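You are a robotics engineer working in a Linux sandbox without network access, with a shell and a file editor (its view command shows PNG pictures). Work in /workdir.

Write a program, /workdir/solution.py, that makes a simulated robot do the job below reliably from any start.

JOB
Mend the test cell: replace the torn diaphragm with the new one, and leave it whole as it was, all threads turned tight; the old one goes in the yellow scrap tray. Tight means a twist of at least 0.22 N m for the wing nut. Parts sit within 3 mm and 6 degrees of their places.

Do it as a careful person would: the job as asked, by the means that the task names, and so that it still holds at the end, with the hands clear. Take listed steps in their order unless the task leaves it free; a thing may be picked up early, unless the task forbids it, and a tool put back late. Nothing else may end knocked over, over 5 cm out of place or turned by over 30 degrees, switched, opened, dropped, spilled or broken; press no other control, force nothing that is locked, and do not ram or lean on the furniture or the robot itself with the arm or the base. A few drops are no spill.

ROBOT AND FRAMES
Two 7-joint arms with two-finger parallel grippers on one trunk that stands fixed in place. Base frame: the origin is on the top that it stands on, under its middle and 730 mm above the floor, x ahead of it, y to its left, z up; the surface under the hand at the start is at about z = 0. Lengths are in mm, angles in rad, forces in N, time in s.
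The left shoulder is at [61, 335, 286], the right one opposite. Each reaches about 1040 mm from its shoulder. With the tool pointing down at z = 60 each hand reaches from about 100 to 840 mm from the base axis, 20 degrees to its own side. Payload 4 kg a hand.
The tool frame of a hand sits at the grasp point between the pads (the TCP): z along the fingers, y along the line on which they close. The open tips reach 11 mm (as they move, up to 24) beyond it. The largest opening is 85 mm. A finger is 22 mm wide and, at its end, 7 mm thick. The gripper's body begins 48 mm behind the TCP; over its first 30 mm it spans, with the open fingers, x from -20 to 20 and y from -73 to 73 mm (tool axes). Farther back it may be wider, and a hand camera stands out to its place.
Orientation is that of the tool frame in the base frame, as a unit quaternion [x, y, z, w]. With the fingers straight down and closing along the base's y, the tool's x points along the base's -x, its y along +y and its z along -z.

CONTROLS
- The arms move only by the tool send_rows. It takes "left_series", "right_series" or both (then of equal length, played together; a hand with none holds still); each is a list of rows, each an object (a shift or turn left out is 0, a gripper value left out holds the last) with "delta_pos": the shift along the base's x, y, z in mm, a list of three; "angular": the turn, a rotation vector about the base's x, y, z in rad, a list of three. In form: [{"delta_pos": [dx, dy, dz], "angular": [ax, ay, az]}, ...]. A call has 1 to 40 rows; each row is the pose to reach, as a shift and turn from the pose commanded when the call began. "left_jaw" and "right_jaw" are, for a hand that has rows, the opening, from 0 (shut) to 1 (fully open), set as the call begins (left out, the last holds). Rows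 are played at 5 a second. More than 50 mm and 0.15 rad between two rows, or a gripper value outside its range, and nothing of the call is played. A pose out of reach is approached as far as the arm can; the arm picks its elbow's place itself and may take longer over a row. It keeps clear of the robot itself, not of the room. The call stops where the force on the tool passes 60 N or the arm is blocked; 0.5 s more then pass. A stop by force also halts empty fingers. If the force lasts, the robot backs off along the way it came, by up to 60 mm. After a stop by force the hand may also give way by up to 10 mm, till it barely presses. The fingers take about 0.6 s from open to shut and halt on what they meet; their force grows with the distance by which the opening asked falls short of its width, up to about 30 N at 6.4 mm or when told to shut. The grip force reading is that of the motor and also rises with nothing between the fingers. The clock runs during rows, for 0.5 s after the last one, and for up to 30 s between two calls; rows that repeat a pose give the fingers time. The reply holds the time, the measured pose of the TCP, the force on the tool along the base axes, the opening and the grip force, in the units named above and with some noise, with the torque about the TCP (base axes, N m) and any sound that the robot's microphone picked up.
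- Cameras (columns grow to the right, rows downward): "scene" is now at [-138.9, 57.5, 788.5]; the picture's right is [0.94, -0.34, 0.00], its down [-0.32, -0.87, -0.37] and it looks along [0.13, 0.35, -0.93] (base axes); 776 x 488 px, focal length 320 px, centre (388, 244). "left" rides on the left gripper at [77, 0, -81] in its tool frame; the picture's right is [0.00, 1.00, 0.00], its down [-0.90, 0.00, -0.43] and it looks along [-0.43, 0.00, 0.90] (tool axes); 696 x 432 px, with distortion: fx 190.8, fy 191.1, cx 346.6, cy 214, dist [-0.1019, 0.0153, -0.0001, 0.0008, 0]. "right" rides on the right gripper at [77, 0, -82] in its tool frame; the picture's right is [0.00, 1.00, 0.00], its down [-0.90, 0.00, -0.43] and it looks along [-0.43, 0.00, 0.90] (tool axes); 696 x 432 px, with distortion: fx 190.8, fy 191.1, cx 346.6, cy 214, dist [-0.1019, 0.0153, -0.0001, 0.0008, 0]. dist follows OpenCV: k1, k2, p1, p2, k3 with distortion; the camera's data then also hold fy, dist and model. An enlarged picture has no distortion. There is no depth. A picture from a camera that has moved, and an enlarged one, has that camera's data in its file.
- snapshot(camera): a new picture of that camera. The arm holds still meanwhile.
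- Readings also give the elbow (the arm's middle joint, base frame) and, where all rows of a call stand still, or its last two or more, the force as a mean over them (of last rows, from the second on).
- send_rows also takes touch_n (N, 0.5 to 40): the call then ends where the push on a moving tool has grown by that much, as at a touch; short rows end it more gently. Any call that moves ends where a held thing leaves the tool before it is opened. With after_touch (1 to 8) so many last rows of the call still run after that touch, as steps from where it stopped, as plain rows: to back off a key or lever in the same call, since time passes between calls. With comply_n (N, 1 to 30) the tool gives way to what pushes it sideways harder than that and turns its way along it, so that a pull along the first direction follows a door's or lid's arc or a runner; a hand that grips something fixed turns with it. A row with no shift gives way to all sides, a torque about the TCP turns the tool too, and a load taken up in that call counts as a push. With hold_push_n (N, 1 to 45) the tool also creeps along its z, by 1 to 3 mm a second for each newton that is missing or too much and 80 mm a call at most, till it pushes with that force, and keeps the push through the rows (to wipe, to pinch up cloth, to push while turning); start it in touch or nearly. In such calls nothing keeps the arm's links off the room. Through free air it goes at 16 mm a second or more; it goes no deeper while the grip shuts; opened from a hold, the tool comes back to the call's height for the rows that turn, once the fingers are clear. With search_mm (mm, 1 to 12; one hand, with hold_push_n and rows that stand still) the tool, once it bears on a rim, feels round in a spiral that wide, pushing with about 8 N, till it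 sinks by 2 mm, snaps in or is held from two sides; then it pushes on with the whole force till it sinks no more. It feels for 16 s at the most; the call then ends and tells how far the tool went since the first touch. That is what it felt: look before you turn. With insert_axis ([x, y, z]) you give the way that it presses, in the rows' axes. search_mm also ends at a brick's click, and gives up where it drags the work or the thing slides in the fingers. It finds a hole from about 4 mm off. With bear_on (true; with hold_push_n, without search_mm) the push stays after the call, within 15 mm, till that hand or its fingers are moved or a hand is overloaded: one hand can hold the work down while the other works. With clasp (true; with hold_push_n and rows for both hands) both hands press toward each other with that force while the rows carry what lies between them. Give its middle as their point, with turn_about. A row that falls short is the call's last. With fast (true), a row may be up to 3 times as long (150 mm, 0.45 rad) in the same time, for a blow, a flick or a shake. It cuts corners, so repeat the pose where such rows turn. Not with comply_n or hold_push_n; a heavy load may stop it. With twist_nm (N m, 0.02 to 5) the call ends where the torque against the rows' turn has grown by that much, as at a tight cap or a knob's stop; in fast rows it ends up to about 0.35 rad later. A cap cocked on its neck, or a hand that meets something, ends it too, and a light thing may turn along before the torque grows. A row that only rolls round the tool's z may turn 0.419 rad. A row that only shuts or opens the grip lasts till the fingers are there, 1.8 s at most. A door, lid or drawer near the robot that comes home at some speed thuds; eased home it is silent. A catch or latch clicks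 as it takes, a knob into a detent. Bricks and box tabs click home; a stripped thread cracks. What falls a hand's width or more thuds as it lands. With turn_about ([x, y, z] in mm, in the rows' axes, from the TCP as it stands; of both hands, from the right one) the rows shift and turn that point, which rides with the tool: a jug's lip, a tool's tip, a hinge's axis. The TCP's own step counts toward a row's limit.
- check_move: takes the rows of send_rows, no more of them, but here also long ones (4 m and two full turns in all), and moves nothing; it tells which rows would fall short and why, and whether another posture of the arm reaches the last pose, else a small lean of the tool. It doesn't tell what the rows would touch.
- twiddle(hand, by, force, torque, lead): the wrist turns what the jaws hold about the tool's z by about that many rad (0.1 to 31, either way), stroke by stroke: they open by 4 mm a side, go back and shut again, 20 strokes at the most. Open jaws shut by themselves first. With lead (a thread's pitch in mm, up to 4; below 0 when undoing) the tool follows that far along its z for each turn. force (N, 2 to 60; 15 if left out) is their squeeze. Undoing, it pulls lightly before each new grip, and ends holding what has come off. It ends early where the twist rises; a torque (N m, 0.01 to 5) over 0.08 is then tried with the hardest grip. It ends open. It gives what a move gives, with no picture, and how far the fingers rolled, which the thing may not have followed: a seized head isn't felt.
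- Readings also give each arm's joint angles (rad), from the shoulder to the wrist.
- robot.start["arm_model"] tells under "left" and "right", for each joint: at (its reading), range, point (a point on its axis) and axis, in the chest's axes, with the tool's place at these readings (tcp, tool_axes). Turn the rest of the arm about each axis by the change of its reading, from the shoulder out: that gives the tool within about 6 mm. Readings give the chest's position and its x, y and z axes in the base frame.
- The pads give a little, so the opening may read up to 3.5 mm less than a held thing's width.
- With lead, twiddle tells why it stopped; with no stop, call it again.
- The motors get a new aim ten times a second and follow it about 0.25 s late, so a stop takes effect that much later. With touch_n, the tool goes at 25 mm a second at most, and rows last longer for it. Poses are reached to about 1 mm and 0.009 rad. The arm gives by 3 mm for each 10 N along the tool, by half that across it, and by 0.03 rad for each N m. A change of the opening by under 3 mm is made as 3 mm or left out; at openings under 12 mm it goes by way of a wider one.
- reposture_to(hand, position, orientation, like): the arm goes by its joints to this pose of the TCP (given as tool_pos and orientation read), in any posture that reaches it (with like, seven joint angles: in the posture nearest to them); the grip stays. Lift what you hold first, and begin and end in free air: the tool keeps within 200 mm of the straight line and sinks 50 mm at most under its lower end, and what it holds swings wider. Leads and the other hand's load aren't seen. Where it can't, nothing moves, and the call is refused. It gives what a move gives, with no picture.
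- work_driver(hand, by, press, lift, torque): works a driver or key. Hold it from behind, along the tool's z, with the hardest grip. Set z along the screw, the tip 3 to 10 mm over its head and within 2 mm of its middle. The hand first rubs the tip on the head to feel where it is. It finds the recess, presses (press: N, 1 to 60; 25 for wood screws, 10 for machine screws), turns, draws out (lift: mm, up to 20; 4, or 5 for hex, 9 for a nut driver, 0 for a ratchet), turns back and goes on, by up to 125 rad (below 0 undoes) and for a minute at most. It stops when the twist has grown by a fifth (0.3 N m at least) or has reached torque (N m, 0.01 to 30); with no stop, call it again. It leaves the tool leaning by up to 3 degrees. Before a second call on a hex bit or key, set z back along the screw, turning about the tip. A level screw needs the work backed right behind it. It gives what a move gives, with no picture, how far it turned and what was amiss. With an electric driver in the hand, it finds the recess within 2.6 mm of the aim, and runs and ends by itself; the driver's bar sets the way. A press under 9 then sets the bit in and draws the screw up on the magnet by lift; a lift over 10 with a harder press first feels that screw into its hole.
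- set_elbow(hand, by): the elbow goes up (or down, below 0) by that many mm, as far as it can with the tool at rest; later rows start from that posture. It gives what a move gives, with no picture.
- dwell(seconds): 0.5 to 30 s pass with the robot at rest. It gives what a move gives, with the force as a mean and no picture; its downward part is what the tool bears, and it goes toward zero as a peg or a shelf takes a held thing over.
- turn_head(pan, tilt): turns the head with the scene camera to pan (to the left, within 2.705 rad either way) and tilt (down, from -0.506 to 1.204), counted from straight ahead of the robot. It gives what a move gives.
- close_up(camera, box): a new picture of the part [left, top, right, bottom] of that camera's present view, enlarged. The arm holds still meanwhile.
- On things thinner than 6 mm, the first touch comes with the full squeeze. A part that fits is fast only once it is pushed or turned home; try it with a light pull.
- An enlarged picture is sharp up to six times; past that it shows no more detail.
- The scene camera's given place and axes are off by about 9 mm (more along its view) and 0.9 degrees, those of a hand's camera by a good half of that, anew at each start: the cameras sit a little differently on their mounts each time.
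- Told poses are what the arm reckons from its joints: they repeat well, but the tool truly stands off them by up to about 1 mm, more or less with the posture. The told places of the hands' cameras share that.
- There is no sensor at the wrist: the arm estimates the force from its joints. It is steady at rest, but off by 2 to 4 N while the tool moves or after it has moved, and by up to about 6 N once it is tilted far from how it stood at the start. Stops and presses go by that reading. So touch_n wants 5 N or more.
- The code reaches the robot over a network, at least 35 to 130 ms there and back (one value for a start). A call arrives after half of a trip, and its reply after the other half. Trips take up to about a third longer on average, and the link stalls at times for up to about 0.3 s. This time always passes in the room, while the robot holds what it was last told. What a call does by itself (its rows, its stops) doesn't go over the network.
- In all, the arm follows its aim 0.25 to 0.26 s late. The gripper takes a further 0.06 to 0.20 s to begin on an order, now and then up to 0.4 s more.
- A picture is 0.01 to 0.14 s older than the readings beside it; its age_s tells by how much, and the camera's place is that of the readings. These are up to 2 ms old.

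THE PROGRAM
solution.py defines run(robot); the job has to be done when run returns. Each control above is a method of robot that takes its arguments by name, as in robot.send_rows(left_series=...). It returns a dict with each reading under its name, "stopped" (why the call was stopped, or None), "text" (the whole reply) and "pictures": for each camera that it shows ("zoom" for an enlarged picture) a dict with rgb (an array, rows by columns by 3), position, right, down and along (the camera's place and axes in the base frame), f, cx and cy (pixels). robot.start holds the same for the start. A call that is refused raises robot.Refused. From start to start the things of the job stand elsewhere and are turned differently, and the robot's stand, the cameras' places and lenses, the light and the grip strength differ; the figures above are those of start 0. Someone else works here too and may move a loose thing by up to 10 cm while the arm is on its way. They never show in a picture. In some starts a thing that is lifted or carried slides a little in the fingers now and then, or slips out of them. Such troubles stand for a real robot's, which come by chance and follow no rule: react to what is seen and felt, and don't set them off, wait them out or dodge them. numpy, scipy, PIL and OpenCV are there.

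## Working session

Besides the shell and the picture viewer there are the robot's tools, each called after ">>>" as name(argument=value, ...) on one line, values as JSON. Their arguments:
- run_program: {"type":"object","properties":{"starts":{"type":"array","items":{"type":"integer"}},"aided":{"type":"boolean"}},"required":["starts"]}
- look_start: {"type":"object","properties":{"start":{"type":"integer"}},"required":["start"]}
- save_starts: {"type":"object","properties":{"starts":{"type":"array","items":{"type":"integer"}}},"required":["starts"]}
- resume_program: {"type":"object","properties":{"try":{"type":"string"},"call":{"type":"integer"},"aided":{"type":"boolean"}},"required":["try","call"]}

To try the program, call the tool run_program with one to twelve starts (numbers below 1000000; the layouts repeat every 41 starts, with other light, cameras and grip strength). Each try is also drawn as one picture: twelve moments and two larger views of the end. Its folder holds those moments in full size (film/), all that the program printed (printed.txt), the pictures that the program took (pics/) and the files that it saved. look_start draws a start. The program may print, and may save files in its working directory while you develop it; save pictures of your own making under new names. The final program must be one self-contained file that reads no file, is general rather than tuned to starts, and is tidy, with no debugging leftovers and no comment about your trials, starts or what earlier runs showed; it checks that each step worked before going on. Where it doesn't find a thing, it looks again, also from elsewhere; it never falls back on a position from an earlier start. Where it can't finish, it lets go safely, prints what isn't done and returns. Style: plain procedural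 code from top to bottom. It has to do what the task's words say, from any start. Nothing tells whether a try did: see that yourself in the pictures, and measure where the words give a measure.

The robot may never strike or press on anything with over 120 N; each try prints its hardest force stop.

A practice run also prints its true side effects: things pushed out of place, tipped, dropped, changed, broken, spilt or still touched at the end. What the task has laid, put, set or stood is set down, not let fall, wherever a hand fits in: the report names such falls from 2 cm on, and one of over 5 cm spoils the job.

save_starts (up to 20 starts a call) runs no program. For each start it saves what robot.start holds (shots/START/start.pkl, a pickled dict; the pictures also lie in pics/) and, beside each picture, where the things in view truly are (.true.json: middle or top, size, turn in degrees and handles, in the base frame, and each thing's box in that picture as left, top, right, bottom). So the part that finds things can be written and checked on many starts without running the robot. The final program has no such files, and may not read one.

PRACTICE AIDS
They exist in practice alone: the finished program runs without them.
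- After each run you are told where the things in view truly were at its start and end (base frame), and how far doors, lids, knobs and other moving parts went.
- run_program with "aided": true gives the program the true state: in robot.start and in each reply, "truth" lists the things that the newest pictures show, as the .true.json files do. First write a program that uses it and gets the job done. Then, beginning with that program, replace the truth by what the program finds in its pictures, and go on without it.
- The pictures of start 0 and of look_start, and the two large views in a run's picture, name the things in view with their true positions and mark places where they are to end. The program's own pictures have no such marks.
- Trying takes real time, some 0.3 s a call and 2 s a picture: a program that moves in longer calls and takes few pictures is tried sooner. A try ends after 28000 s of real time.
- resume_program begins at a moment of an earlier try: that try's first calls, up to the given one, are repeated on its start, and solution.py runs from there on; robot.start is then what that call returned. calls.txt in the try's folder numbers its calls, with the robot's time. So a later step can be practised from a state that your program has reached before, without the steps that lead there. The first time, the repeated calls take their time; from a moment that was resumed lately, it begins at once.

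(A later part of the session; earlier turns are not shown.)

>>> run_program(starts=[329,410,415,417,420,423,426,429,431,434,439])

```text
start 329: the program ran to its end; ended at 1148 s after 657 calls; force stops 0; side effects: none; picture: runs/066_start329/film.png
truly, at the start (base frame, mm): new diaphragm middle [81.0, 86.0, 10.0], turned -63.0 degrees; clamp ring middle [226.0, 226.0, 46.0], turned -135.0 degrees; cell cover middle [226.0, 226.0, 72.0], turned -135.0 degrees; wing nut middle [274.0, 274.0, 75.0], turned -135.0 degrees; wing nut middle [178.0, 178.0, 75.0], turned -135.0 degrees; yellow scrap tray top [392.0, 350.0, 4.0], turned -135.0 degrees; leaflet middle [418.0, 64.0, 133.0], turned -127.0 degrees; air hose middle [459.0, 657.0, 3.0]; air hose middle [530.0, 587.0, 3.0]; hose plug middle [542.0, 708.0, 8.0], turned -19.0 degrees; hose plug middle [511.0, 740.0, 8.0], turned 122.0 degrees; hose plug middle [581.0, 669.0, 8.0], turned 103.0 degrees; hose plug middle [612.0, 638.0, 8.0], turned -32.0 degrees; scrap tray middle [392.0, 350.0, 14.0], turned -135.0 degrees
truly, at the end (base frame, mm): clamp ring middle [227.0, 226.0, 46.0], turned -139.0 degrees; cell cover middle [226.0, 226.0, 72.0], turned -135.0 degrees; wing nut middle [274.0, 274.0, 75.0], turned -108.0 degrees; wing nut middle [178.0, 178.0, 75.0], turned 83.0 degrees; torn diaphragm middle [390.0, 335.0, 14.0], turned -120.0 degrees; yellow scrap tray top [393.0, 350.0, 4.0], turned -135.0 degrees; scrap tray middle [393.0, 350.0, 14.0], turned -135.0 degrees; leaflet middle [418.0, 64.0, 133.0], turned -127.0 degrees
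The test cell is mended and the torn diaphragm lies in the tray.

start 410: the simulator could not run this start; take another

start 415: the program ran to its end; ended at 1320 s after 728 calls; force stops 0; side effects: none; picture: runs/066_start415/film.png
truly, at the start (base frame, mm): new diaphragm middle [36.0, 215.0, 10.0], turned -146.0 degrees; clamp ring middle [226.0, 226.0, 46.0], turned -135.0 degrees; cell cover middle [226.0, 226.0, 72.0], turned -135.0 degrees; wing nut middle [274.0, 274.0, 75.0], turned -135.0 degrees; wing nut middle [178.0, 178.0, 75.0], turned -135.0 degrees; yellow scrap tray top [392.0, 350.0, 4.0], turned -135.0 degrees; leaflet middle [459.0, 63.0, 133.0], turned -126.0 degrees; air hose middle [459.0, 657.0, 3.0]; air hose middle [530.0, 587.0, 3.0]; hose plug middle [542.0, 708.0, 8.0], turned -19.0 degrees; hose plug middle [511.0, 740.0, 8.0], turned 122.0 degrees; hose plug middle [581.0, 669.0, 8.0], turned 103.0 degrees; hose plug middle [612.0, 638.0, 8.0], turned -32.0 degrees; scrap tray middle [392.0, 350.0, 14.0], turned -135.0 degrees
truly, at the end (base frame, mm): clamp ring middle [226.0, 227.0, 46.0], turned -135.0 degrees; piston middle [226.0, 227.0, 53.0], turned -180.0 degrees; spring middle [123.0, 336.0, 15.0], turned -102.0 degrees; spring cap middle [393.0, 217.0, 8.0], turned -75.0 degrees; cell cover middle [99.0, 100.0, 19.0], turned 165.0 degrees; wing nut middle [215.0, 117.0, 14.0], turned 150.0 degrees; wing nut middle [356.0, 252.0, 14.0], turned 75.0 degrees; torn diaphragm middle [390.0, 337.0, 14.0], turned -120.0 degrees; yellow scrap tray top [393.0, 350.0, 4.0], turned -135.0 degrees; leaflet middle [459.0, 63.0, 133.0], turned -126.0 degrees; scrap tray middle [393.0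, 350.0, 14.0], turned -135.0 degrees
The spring has slipped out of the fingers.
The spring has slipped out of the fingers.
Stopped: the spring was not found within reach. Not done: put the cell together; put the wing nuts on; tighten the wing nuts.

start 417: the program ran to its end; ended at 1270 s after 803 calls; force stops 0; side effects: none; picture: runs/066_start417/film.png
truly, at the start (base frame, mm): new diaphragm middle [323.0, -608.0, 10.0], turned -28.0 degrees; clamp ring middle [339.0, -481.0, 46.0], turned -45.0 degrees; cell cover middle [339.0, -481.0, 72.0], turned -45.0 degrees; wing nut middle [291.0, -433.0, 75.0], turned -45.0 degrees; wing nut middle [388.0, -529.0, 75.0], turned -45.0 degrees; yellow scrap tray top [216.0, -315.0, 4.0], turned -45.0 degrees; blanking plug middle [655.0, -762.0, 12.0], turned -56.0 degrees; stud cap middle [608.0, -809.0, 12.0], turned -43.0 degrees; leaflet middle [560.0, -266.0, 133.0], turned -51.0 degrees; stud cap middle [562.0, -855.0, 12.0], turned -35.0 degrees; cable grommet middle [515.0, -901.0, 15.0], turned -37.0 degrees; gaiter middle [703.0, -812.0, 18.0], turned -47.0 degrees; square bung middle [656.0, -857.0, 9.0], turned -35.0 degrees; square bung middle [749.0, -762.0, 9.0], turned -51.0 degrees; blanking plug middle [608.0, -903.0, 12.0], turned -48.0 degrees
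truly, at the end (base frame, mm): new diaphragm middle [340.0, -481.0, 45.0], turned -13.0 degrees; clamp ring middle [340.0, -481.0, 46.0], turned -46.0 degrees; cell cover middle [340.0, -481.0, 72.0], turned -45.0 degrees; wing nut middle [291.0, -433.0, 75.0], turned -36.0 degrees; wing nut middle [388.0, -529.0, 75.0], turned -2.0 degrees; torn diaphragm middle [247.0, -320.0, 14.0], turned 17.0 degrees; yellow scrap tray top [216.0, -315.0, 4.0], turned -45.0 degrees; leaflet middle [560.0, -266.0, 133.0], turned -51.0 degrees; scrap tray middle [216.0, -315.0, 14.0], turned -45.0 degrees; stud cap middle [608.0, -809.0, 12.0], turned -43.0 degrees; blanking plug middle [655.0, -762.0, 12.0], turned -56.0 degrees; stud cap middle [562.0, -855.0, 12.0], turned -35.0 degrees; cable grommet middle [515.0, -901.0, 15.0], turned -37.0 degrees
The clamp ring has slipped out of the fingers.
The test cell is mended and the torn diaphragm lies in the tray.

start 420: the program ran to its end; ended at 1197 s after 687 calls; force stops 0; side effects: none; picture: runs/066_start420/film.png
truly, at the start (base frame, mm): new diaphragm middle [260.0, 175.0, 10.0], turned 179.0 degrees; clamp ring middle [156.0, 226.0, 46.0], turned -135.0 degrees; cell cover middle [156.0, 226.0, 72.0], turned -135.0 degrees; wing nut middle [204.0, 274.0, 75.0], turned -135.0 degrees; wing nut middle [107.0, 178.0, 75.0], turned -135.0 degrees; yellow scrap tray top [322.0, 350.0, 4.0], turned -135.0 degrees; leaflet middle [346.0, 4.0, 133.0], turned -140.0 degrees; air hose middle [459.0, 587.0, 3.0]; scrap tray middle [322.0, 350.0, 14.0], turned -135.0 degrees; air hose middle [388.0, 657.0, 3.0]; hose plug middle [542.0, 638.0, 8.0], turned -32.0 degrees; hose plug middle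 [511.0, 669.0, 8.0], turned 103.0 degrees; hose plug middle [471.0, 708.0, 8.0], turned -19.0 degrees; hose plug middle [440.0, 740.0, 8.0], turned 122.0 degrees
truly, at the end (base frame, mm): new diaphragm middle [156.0, 227.0, 45.0], turned -166.0 degrees; cell cover middle [156.0, 226.0, 72.0], turned -135.0 degrees; wing nut middle [204.0, 274.0, 75.0], turned -107.0 degrees; wing nut middle [107.0, 178.0, 75.0], turned 101.0 degrees; torn diaphragm middle [315.0, 320.0, 14.0], turned -180.0 degrees; yellow scrap tray top [322.0, 350.0, 4.0], turned -135.0 degrees; scrap tray middle [322.0, 350.0, 14.0], turned -135.0 degrees; leaflet middle [346.0, 4.0, 133.0], turned -140.0 degrees
The test cell is mended and the torn diaphragm lies in the tray.

start 423: the program ran to its end; ended at 1167 s after 687 calls; force stops 0; side effects: none; picture: runs/066_start423/film.png
truly, at the start (base frame, mm): new diaphragm middle [36.0, 136.0, 10.0], turned -79.0 degrees; clamp ring middle [226.0, 226.0, 46.0], turned -135.0 degrees; cell cover middle [226.0, 226.0, 72.0], turned -135.0 degrees; wing nut middle [274.0, 274.0, 75.0], turned -135.0 degrees; wing nut middle [178.0, 178.0, 75.0], turned -135.0 degrees; yellow scrap tray top [392.0, 350.0, 4.0], turned -135.0 degrees; leaflet middle [396.0, 19.0, 133.0], turned -128.0 degrees; air hose middle [530.0, 587.0, 3.0]; air hose middle [459.0, 657.0, 3.0]; scrap tray middle [392.0, 350.0, 14.0], turned -135.0 degrees; hose plug middle [612.0, 638.0, 8.0], turned -32.0 degrees; hose plug middle [581.0, 669.0, 8.0], turned 103.0 degrees; hose plug middle [542.0, 708.0, 8.0], turned -19.0 degrees; hose plug middle [511.0, 740.0, 8.0], turned 122.0 degrees
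truly, at the end (base frame, mm): cell cover middle [226.0, 227.0, 72.0], turned -135.0 degrees; wing nut middle [274.0, 274.0, 75.0], turned -113.0 degrees; wing nut middle [178.0, 178.0, 75.0], turned 62.0 degrees; torn diaphragm middle [383.0, 341.0, 14.0], turned -121.0 degrees; yellow scrap tray top [393.0, 350.0, 4.0], turned -135.0 degrees; scrap tray middle [393.0, 350.0, 14.0], turned -135.0 degrees; leaflet middle [396.0, 19.0, 133.0], turned -128.0 degrees
The test cell is mended and the torn diaphragm lies in the tray.

start 426: the program ran to its end; ended at 1156 s after 684 calls; force stops 0; side effects: none; picture: runs/066_start426/film.png
truly, at the start (base frame, mm): new diaphragm middle [239.0, -525.0, 10.0], turned -57.0 degrees; clamp ring middle [339.0, -481.0, 46.0], turned -45.0 degrees; cell cover middle [339.0, -481.0, 72.0], turned -45.0 degrees; wing nut middle [291.0, -433.0, 75.0], turned -45.0 degrees; wing nut middle [388.0, -529.0, 75.0], turned -45.0 degrees; yellow scrap tray top [216.0, -315.0, 4.0], turned -45.0 degrees; leaflet middle [506.0, -257.0, 133.0], turned -48.0 degrees; scrap tray middle [216.0, -315.0, 14.0], turned -45.0 degrees
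truly, at the end (base frame, mm): clamp ring middle [340.0, -480.0, 46.0], turned -45.0 degrees; cell cover middle [340.0, -481.0, 72.0], turned -45.0 degrees; wing nut middle [291.0, -433.0, 75.0], turned -52.0 degrees; wing nut middle [388.0, -529.0, 75.0], turned 2.0 degrees; torn diaphragm middle [215.0, -314.0, 14.0], turned -134.0 degrees; yellow scrap tray top [216.0, -315.0, 4.0], turned -45.0 degrees; leaflet middle [506.0, -257.0, 133.0], turned -48.0 degrees; scrap tray middle [216.0, -315.0, 14.0], turned -45.0 degrees; stud cap middle [608.0, -809.0, 12.0], turned -43.0 degrees; blanking plug middle [655.0, -762.0, 12.0], turned -56.0 degrees; stud cap middle [562.0, -855.0, 12.0], turned -35.0 degrees
The test cell is mended and the torn diaphragm lies in the tray.

start 429: the program ran to its end; ended at 1209 s after 695 calls; force stops 0; side effects: none; picture: runs/066_start429/film.png
truly, at the start (base frame, mm): new diaphragm middle [79.0, 93.0, 10.0], turned -33.0 degrees; clamp ring middle [226.0, 226.0, 46.0], turned -135.0 degrees; cell cover middle [226.0, 226.0, 72.0], turned -135.0 degrees; wing nut middle [274.0, 274.0, 75.0], turned -135.0 degrees; wing nut middle [178.0, 178.0, 75.0], turned -135.0 degrees; yellow scrap tray top [392.0, 350.0, 4.0], turned -135.0 degrees; leaflet middle [508.0, 119.0, 133.0], turned -123.0 degrees; air hose middle [530.0, 587.0, 3.0]; air hose middle [459.0, 657.0, 3.0]; hose plug middle [581.0, 669.0, 8.0], turned 103.0 degrees; hose plug middle [542.0, 708.0, 8.0], turned -19.0 degrees; hose plug middle [612.0, 638.0, 8.0], turned -32.0 degrees; scrap tray middle [392.0, 350.0, 14.0], turned -135.0 degrees; hose plug middle [511.0, 740.0, 8.0], turned 122.0 degrees
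truly, at the end (base frame, mm): cell cover middle [226.0, 227.0, 72.0], turned -134.0 degrees; wing nut middle [274.0, 274.0, 75.0], turned 96.0 degrees; wing nut middle [178.0, 178.0, 75.0], turned 64.0 degrees; torn diaphragm middle [390.0, 336.0, 14.0], turned -120.0 degrees; yellow scrap tray top [393.0, 350.0, 4.0], turned -135.0 degrees; scrap tray middle [393.0, 350.0, 14.0], turned -135.0 degrees; leaflet middle [508.0, 119.0, 133.0], turned -123.0 degrees
The test cell is mended and the torn diaphragm lies in the tray.

start 431: the program ran to its end; ended at 1254 s after 688 calls; force stops 0; side effects: none; picture: runs/066_start431/film.png
truly, at the start (base frame, mm): new diaphragm middle [133.0, 71.0, 10.0], turned -174.0 degrees; clamp ring middle [226.0, 226.0, 46.0], turned -135.0 degrees; cell cover middle [226.0, 226.0, 72.0], turned -135.0 degrees; wing nut middle [274.0, 274.0, 75.0], turned -135.0 degrees; wing nut middle [178.0, 178.0, 75.0], turned -135.0 degrees; yellow scrap tray top [392.0, 350.0, 4.0], turned -135.0 degrees; leaflet middle [493.0, 99.0, 133.0], turned -150.0 degrees; scrap tray middle [392.0, 350.0, 14.0], turned -135.0 degrees; air hose middle [530.0, 587.0, 3.0]; air hose middle [459.0, 657.0, 3.0]; hose plug middle [581.0, 669.0, 8.0], turned 103.0 degrees; hose plug middle [542.0, 708.0, 8.0], turned -19.0 degrees; hose plug middle [612.0, 638.0, 8.0], turned -32.0 degrees; hose plug middle [511.0, 740.0, 8.0], turned 122.0 degrees
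truly, at the end (base frame, mm): new diaphragm middle [226.0, 226.0, 45.0], turned -173.0 degrees; clamp ring middle [226.0, 227.0, 46.0], turned -135.0 degrees; cell cover middle [227.0, 226.0, 72.0], turned -135.0 degrees; wing nut middle [274.0, 274.0, 75.0], turned -77.0 degrees; wing nut middle [178.0, 178.0, 75.0], turned 56.0 degrees; torn diaphragm middle [384.0, 340.0, 14.0], turned -121.0 degrees; yellow scrap tray top [392.0, 350.0, 4.0], turned -135.0 degrees; scrap tray middle [392.0, 350.0, 14.0], turned -135.0 degrees; leaflet middle [493.0, 99.0, 133.0], turned -150.0 degrees
The test cell is mended and the torn diaphragm lies in the tray.

start 434: the program ran to its end; ended at 1199 s after 669 calls; force stops 0; side effects: none; picture: runs/066_start434/film.png
truly, at the start (base frame, mm): new diaphragm middle [98.0, 94.0, 10.0], turned -70.0 degrees; clamp ring middle [226.0, 226.0, 46.0], turned -135.0 degrees; cell cover middle [226.0, 226.0, 72.0], turned -135.0 degrees; wing nut middle [274.0, 274.0, 75.0], turned -135.0 degrees; wing nut middle [178.0, 178.0, 75.0], turned -135.0 degrees; yellow scrap tray top [392.0, 350.0, 4.0], turned -135.0 degrees; leaflet middle [423.0, 70.0, 133.0], turned -136.0 degrees; air hose middle [459.0, 657.0, 3.0]; air hose middle [530.0, 587.0, 3.0]; hose plug middle [542.0, 708.0, 8.0], turned -19.0 degrees; hose plug middle [511.0, 740.0, 8.0], turned 122.0 degrees; hose plug middle [581.0, 669.0, 8.0], turned 103.0 degrees; hose plug middle [612.0, 638.0, 8.0], turned -32.0 degrees; scrap tray middle [392.0, 350.0, 14.0], turned -135.0 degrees
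truly, at the end (base frame, mm): clamp ring middle [227.0, 227.0, 46.0], turned -90.0 degrees; cell cover middle [226.0, 226.0, 72.0], turned -135.0 degrees; wing nut middle [274.0, 274.0, 75.0], turned -104.0 degrees; wing nut middle [178.0, 178.0, 75.0], turned 69.0 degrees; torn diaphragm middle [390.0, 337.0, 14.0], turned -120.0 degrees; yellow scrap tray top [393.0, 351.0, 4.0], turned -135.0 degrees; scrap tray middle [393.0, 351.0, 14.0], turned -135.0 degrees; leaflet middle [423.0, 70.0, 133.0], turned -136.0 degrees
The test cell is mended and the torn diaphragm lies in the tray.

start 439: the program ran to its end; ended at 1129 s after 691 calls; force stops 0; side effects: none; picture: runs/066_start439/film.png
truly, at the start (base frame, mm): new diaphragm middle [31.0, 178.0, 10.0], turned 30.0 degrees; clamp ring middle [156.0, 156.0, 46.0], turned -135.0 degrees; cell cover middle [156.0, 156.0, 72.0], turned -135.0 degrees; wing nut middle [204.0, 204.0, 75.0], turned -135.0 degrees; wing nut middle [107.0, 107.0, 75.0], turned -135.0 degrees; yellow scrap tray top [322.0, 279.0, 4.0], turned -135.0 degrees; leaflet middle [367.0, 38.0, 133.0], turned -128.0 degrees; hose plug middle [511.0, 598.0, 8.0], turned 103.0 degrees; hose plug middle [471.0, 638.0, 8.0], turned -19.0 degrees; hose plug middle [542.0, 567.0, 8.0], turned -32.0 degrees; hose plug middle [440.0, 669.0, 8.0], turned 122.0 degrees; air hose middle [459.0, 516.0, 3.0]; air hose middle [388.0, 586.0, 3.0]; scrap tray middle [322.0, 279.0, 14.0], turned -135.0 degrees
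truly, at the end (base frame, mm): cell cover middle [156.0, 156.0, 72.0], turned -135.0 degrees; wing nut middle [204.0, 204.0, 75.0], turned 108.0 degrees; wing nut middle [107.0, 107.0, 75.0], turned 23.0 degrees; torn diaphragm middle [322.0, 279.0, 14.0], turned -149.0 degrees; yellow scrap tray top [322.0, 280.0, 4.0], turned -135.0 degrees; scrap tray middle [322.0, 280.0, 14.0], turned -135.0 degrees; leaflet middle [367.0, 38.0, 133.0], turned -128.0 degrees; hose plug middle [440.0, 669.0, 8.0], turned 122.0 degrees
The test cell is mended and the torn diaphragm lies in the tray.
```

```bash
cd /workdir; cmp solution.py dev/solution_clean_066.py && echo same; for d in runs/066_*; do echo "== $d"; cat $d/printed.txt; done; sed -i 's/for h in (45,53,60,72,78))<9/for h in (45,53,60,72,78,86))<9/; s/(250,250)/(200,150)/; s/np.zeros((250,250,3)/np.zeros((150,200,3)/; s/near\[-6:\]/near[-7:]/; s/(7-len/(8-len/' dev/fin.py; python3 dev/fin.py 066 $(ls -d runs/066_* | while read d; do [ -d $d/pics ] && ls $d/pics | grep -q zoom && echo ${d##*start}; done)
```

```text
same
== runs/066_start329
The test cell is mended and the torn diaphragm lies in the tray.
== runs/066_start415
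The spring has slipped out of the fingers.
The spring has slipped out of the fingers.
Stopped: the spring was not found within reach. Not done: put the cell together; put the wing nuts on; tighten the wing nuts.
== runs/066_start417
The clamp ring has slipped out of the fingers.
The test cell is mended and the torn diaphragm lies in the tray.
== runs/066_start420
The test cell is mended and the torn diaphragm lies in the tray.
== runs/066_start423
The test cell is mended and the torn diaphragm lies in the tray.
== runs/066_start426
The test cell is mended and the torn diaphragm lies in the tray.
== runs/066_start429
The test cell is mended and the torn diaphragm lies in the tray.
== runs/066_start431
The test cell is mended and the torn diaphragm lies in the tray.
== runs/066_start434
The test cell is mended and the torn diaphragm lies in the tray.
== runs/066_start439
The test cell is mended and the torn diaphragm lies in the tray.
```

View /workdir/pics/m.png

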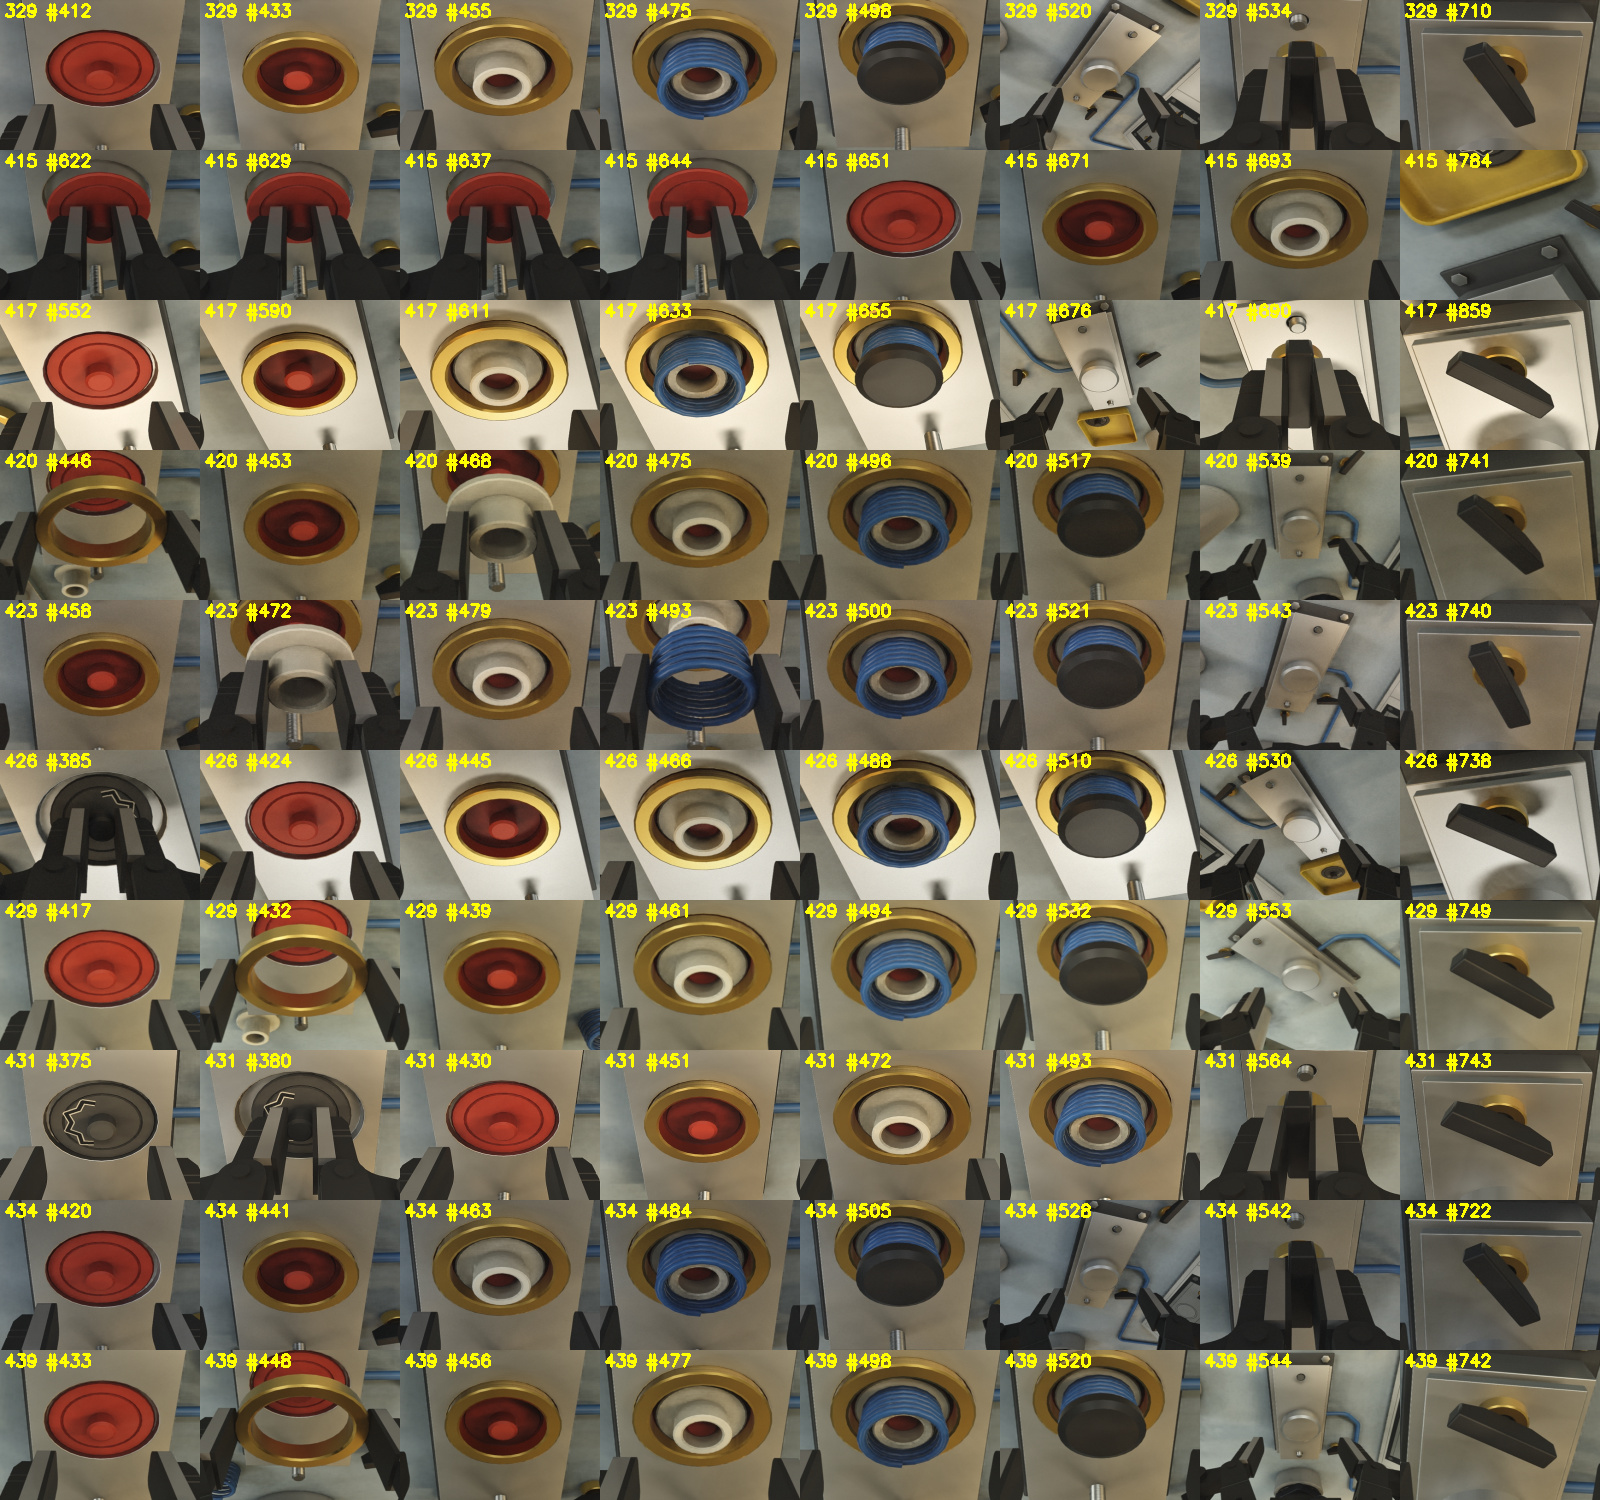

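```bash
cd /workdir; python3 - <<'E'
import glob,re,cv2,numpy as np
n=lambda p:int(re.findall(r'/(\d+)_',p)[-1])
def tiles(s,a,b,k):
    fs=[f for f in sorted(glob.glob('runs/066_start%d/pics/*_zoom.png'%s),key=n) if a<=n(f)<=b][:k]
    ims=[]
    for f in fs:
        im=cv2.imread(f); h,w=im.shape[:2]
        im=cv2.resize(im[:, (w-h)//2:(w+h)//2] if w>h else im,(160,160),interpolation=cv2.INTER_AREA)
        cv2.putText(im,'%d #%d'%(s,n(f)),(4,16),0,0.5,(0,255,255),2); ims.append(im)
    return ims+[np.zeros((160,160,3),np.uint8)]*(k-len(ims))
ims=tiles(415,300,600,55)+tiles(415,690,790,33)+tiles(431,494,564,11)
cv2.imwrite('pics/m3.png',np.vstack([np.hstack(ims[i:i+11]) for i in range(0,len(ims),11)]))
E
cmp solution.py dev/solution_clean_066.py && echo same; grep -nE "open\(|pickle|truth|debug" solution.py
```

```text
same
```

View /workdir/pics/m3.png

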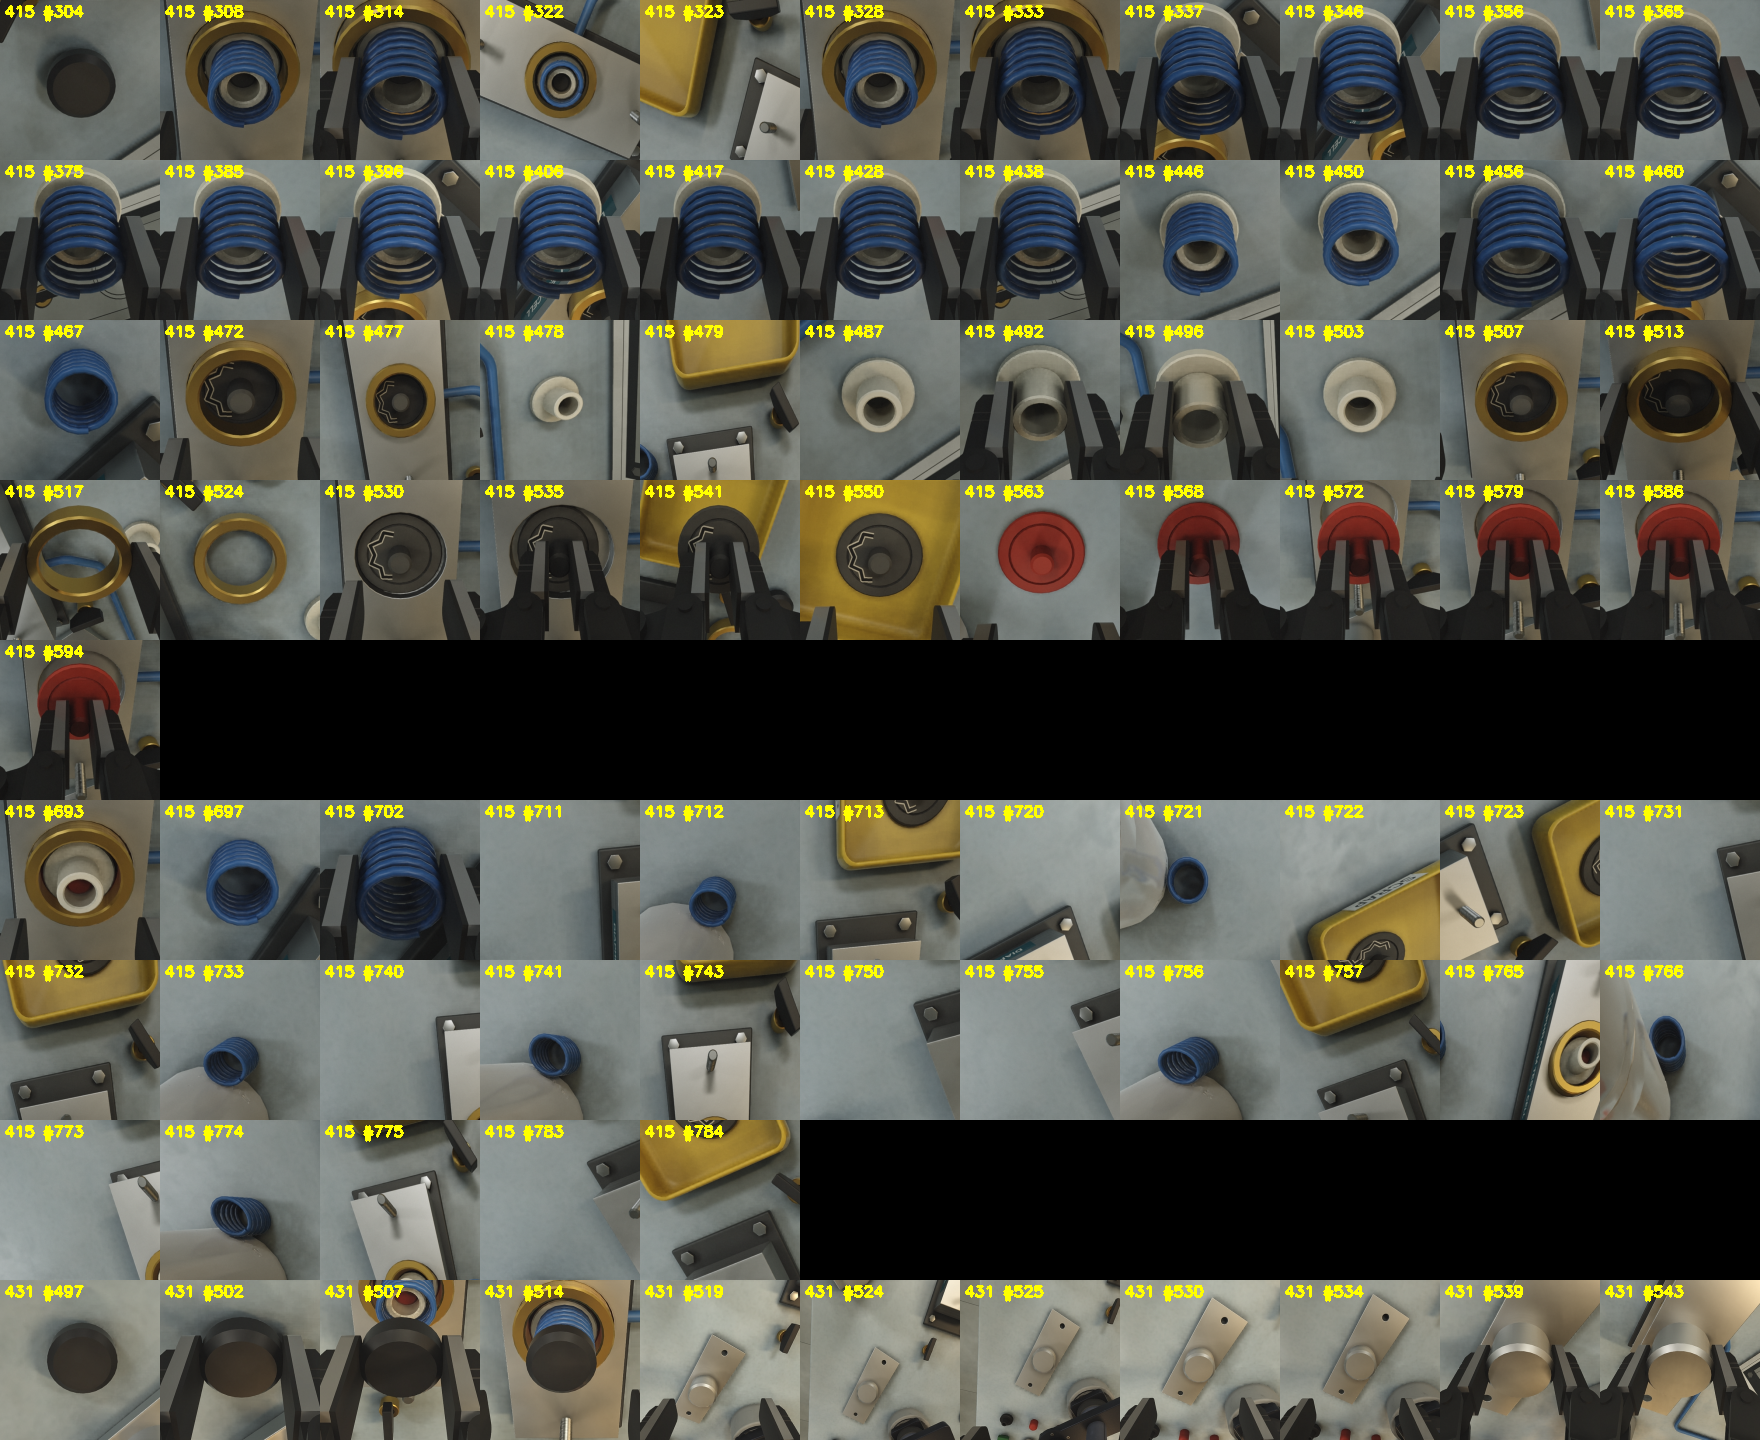

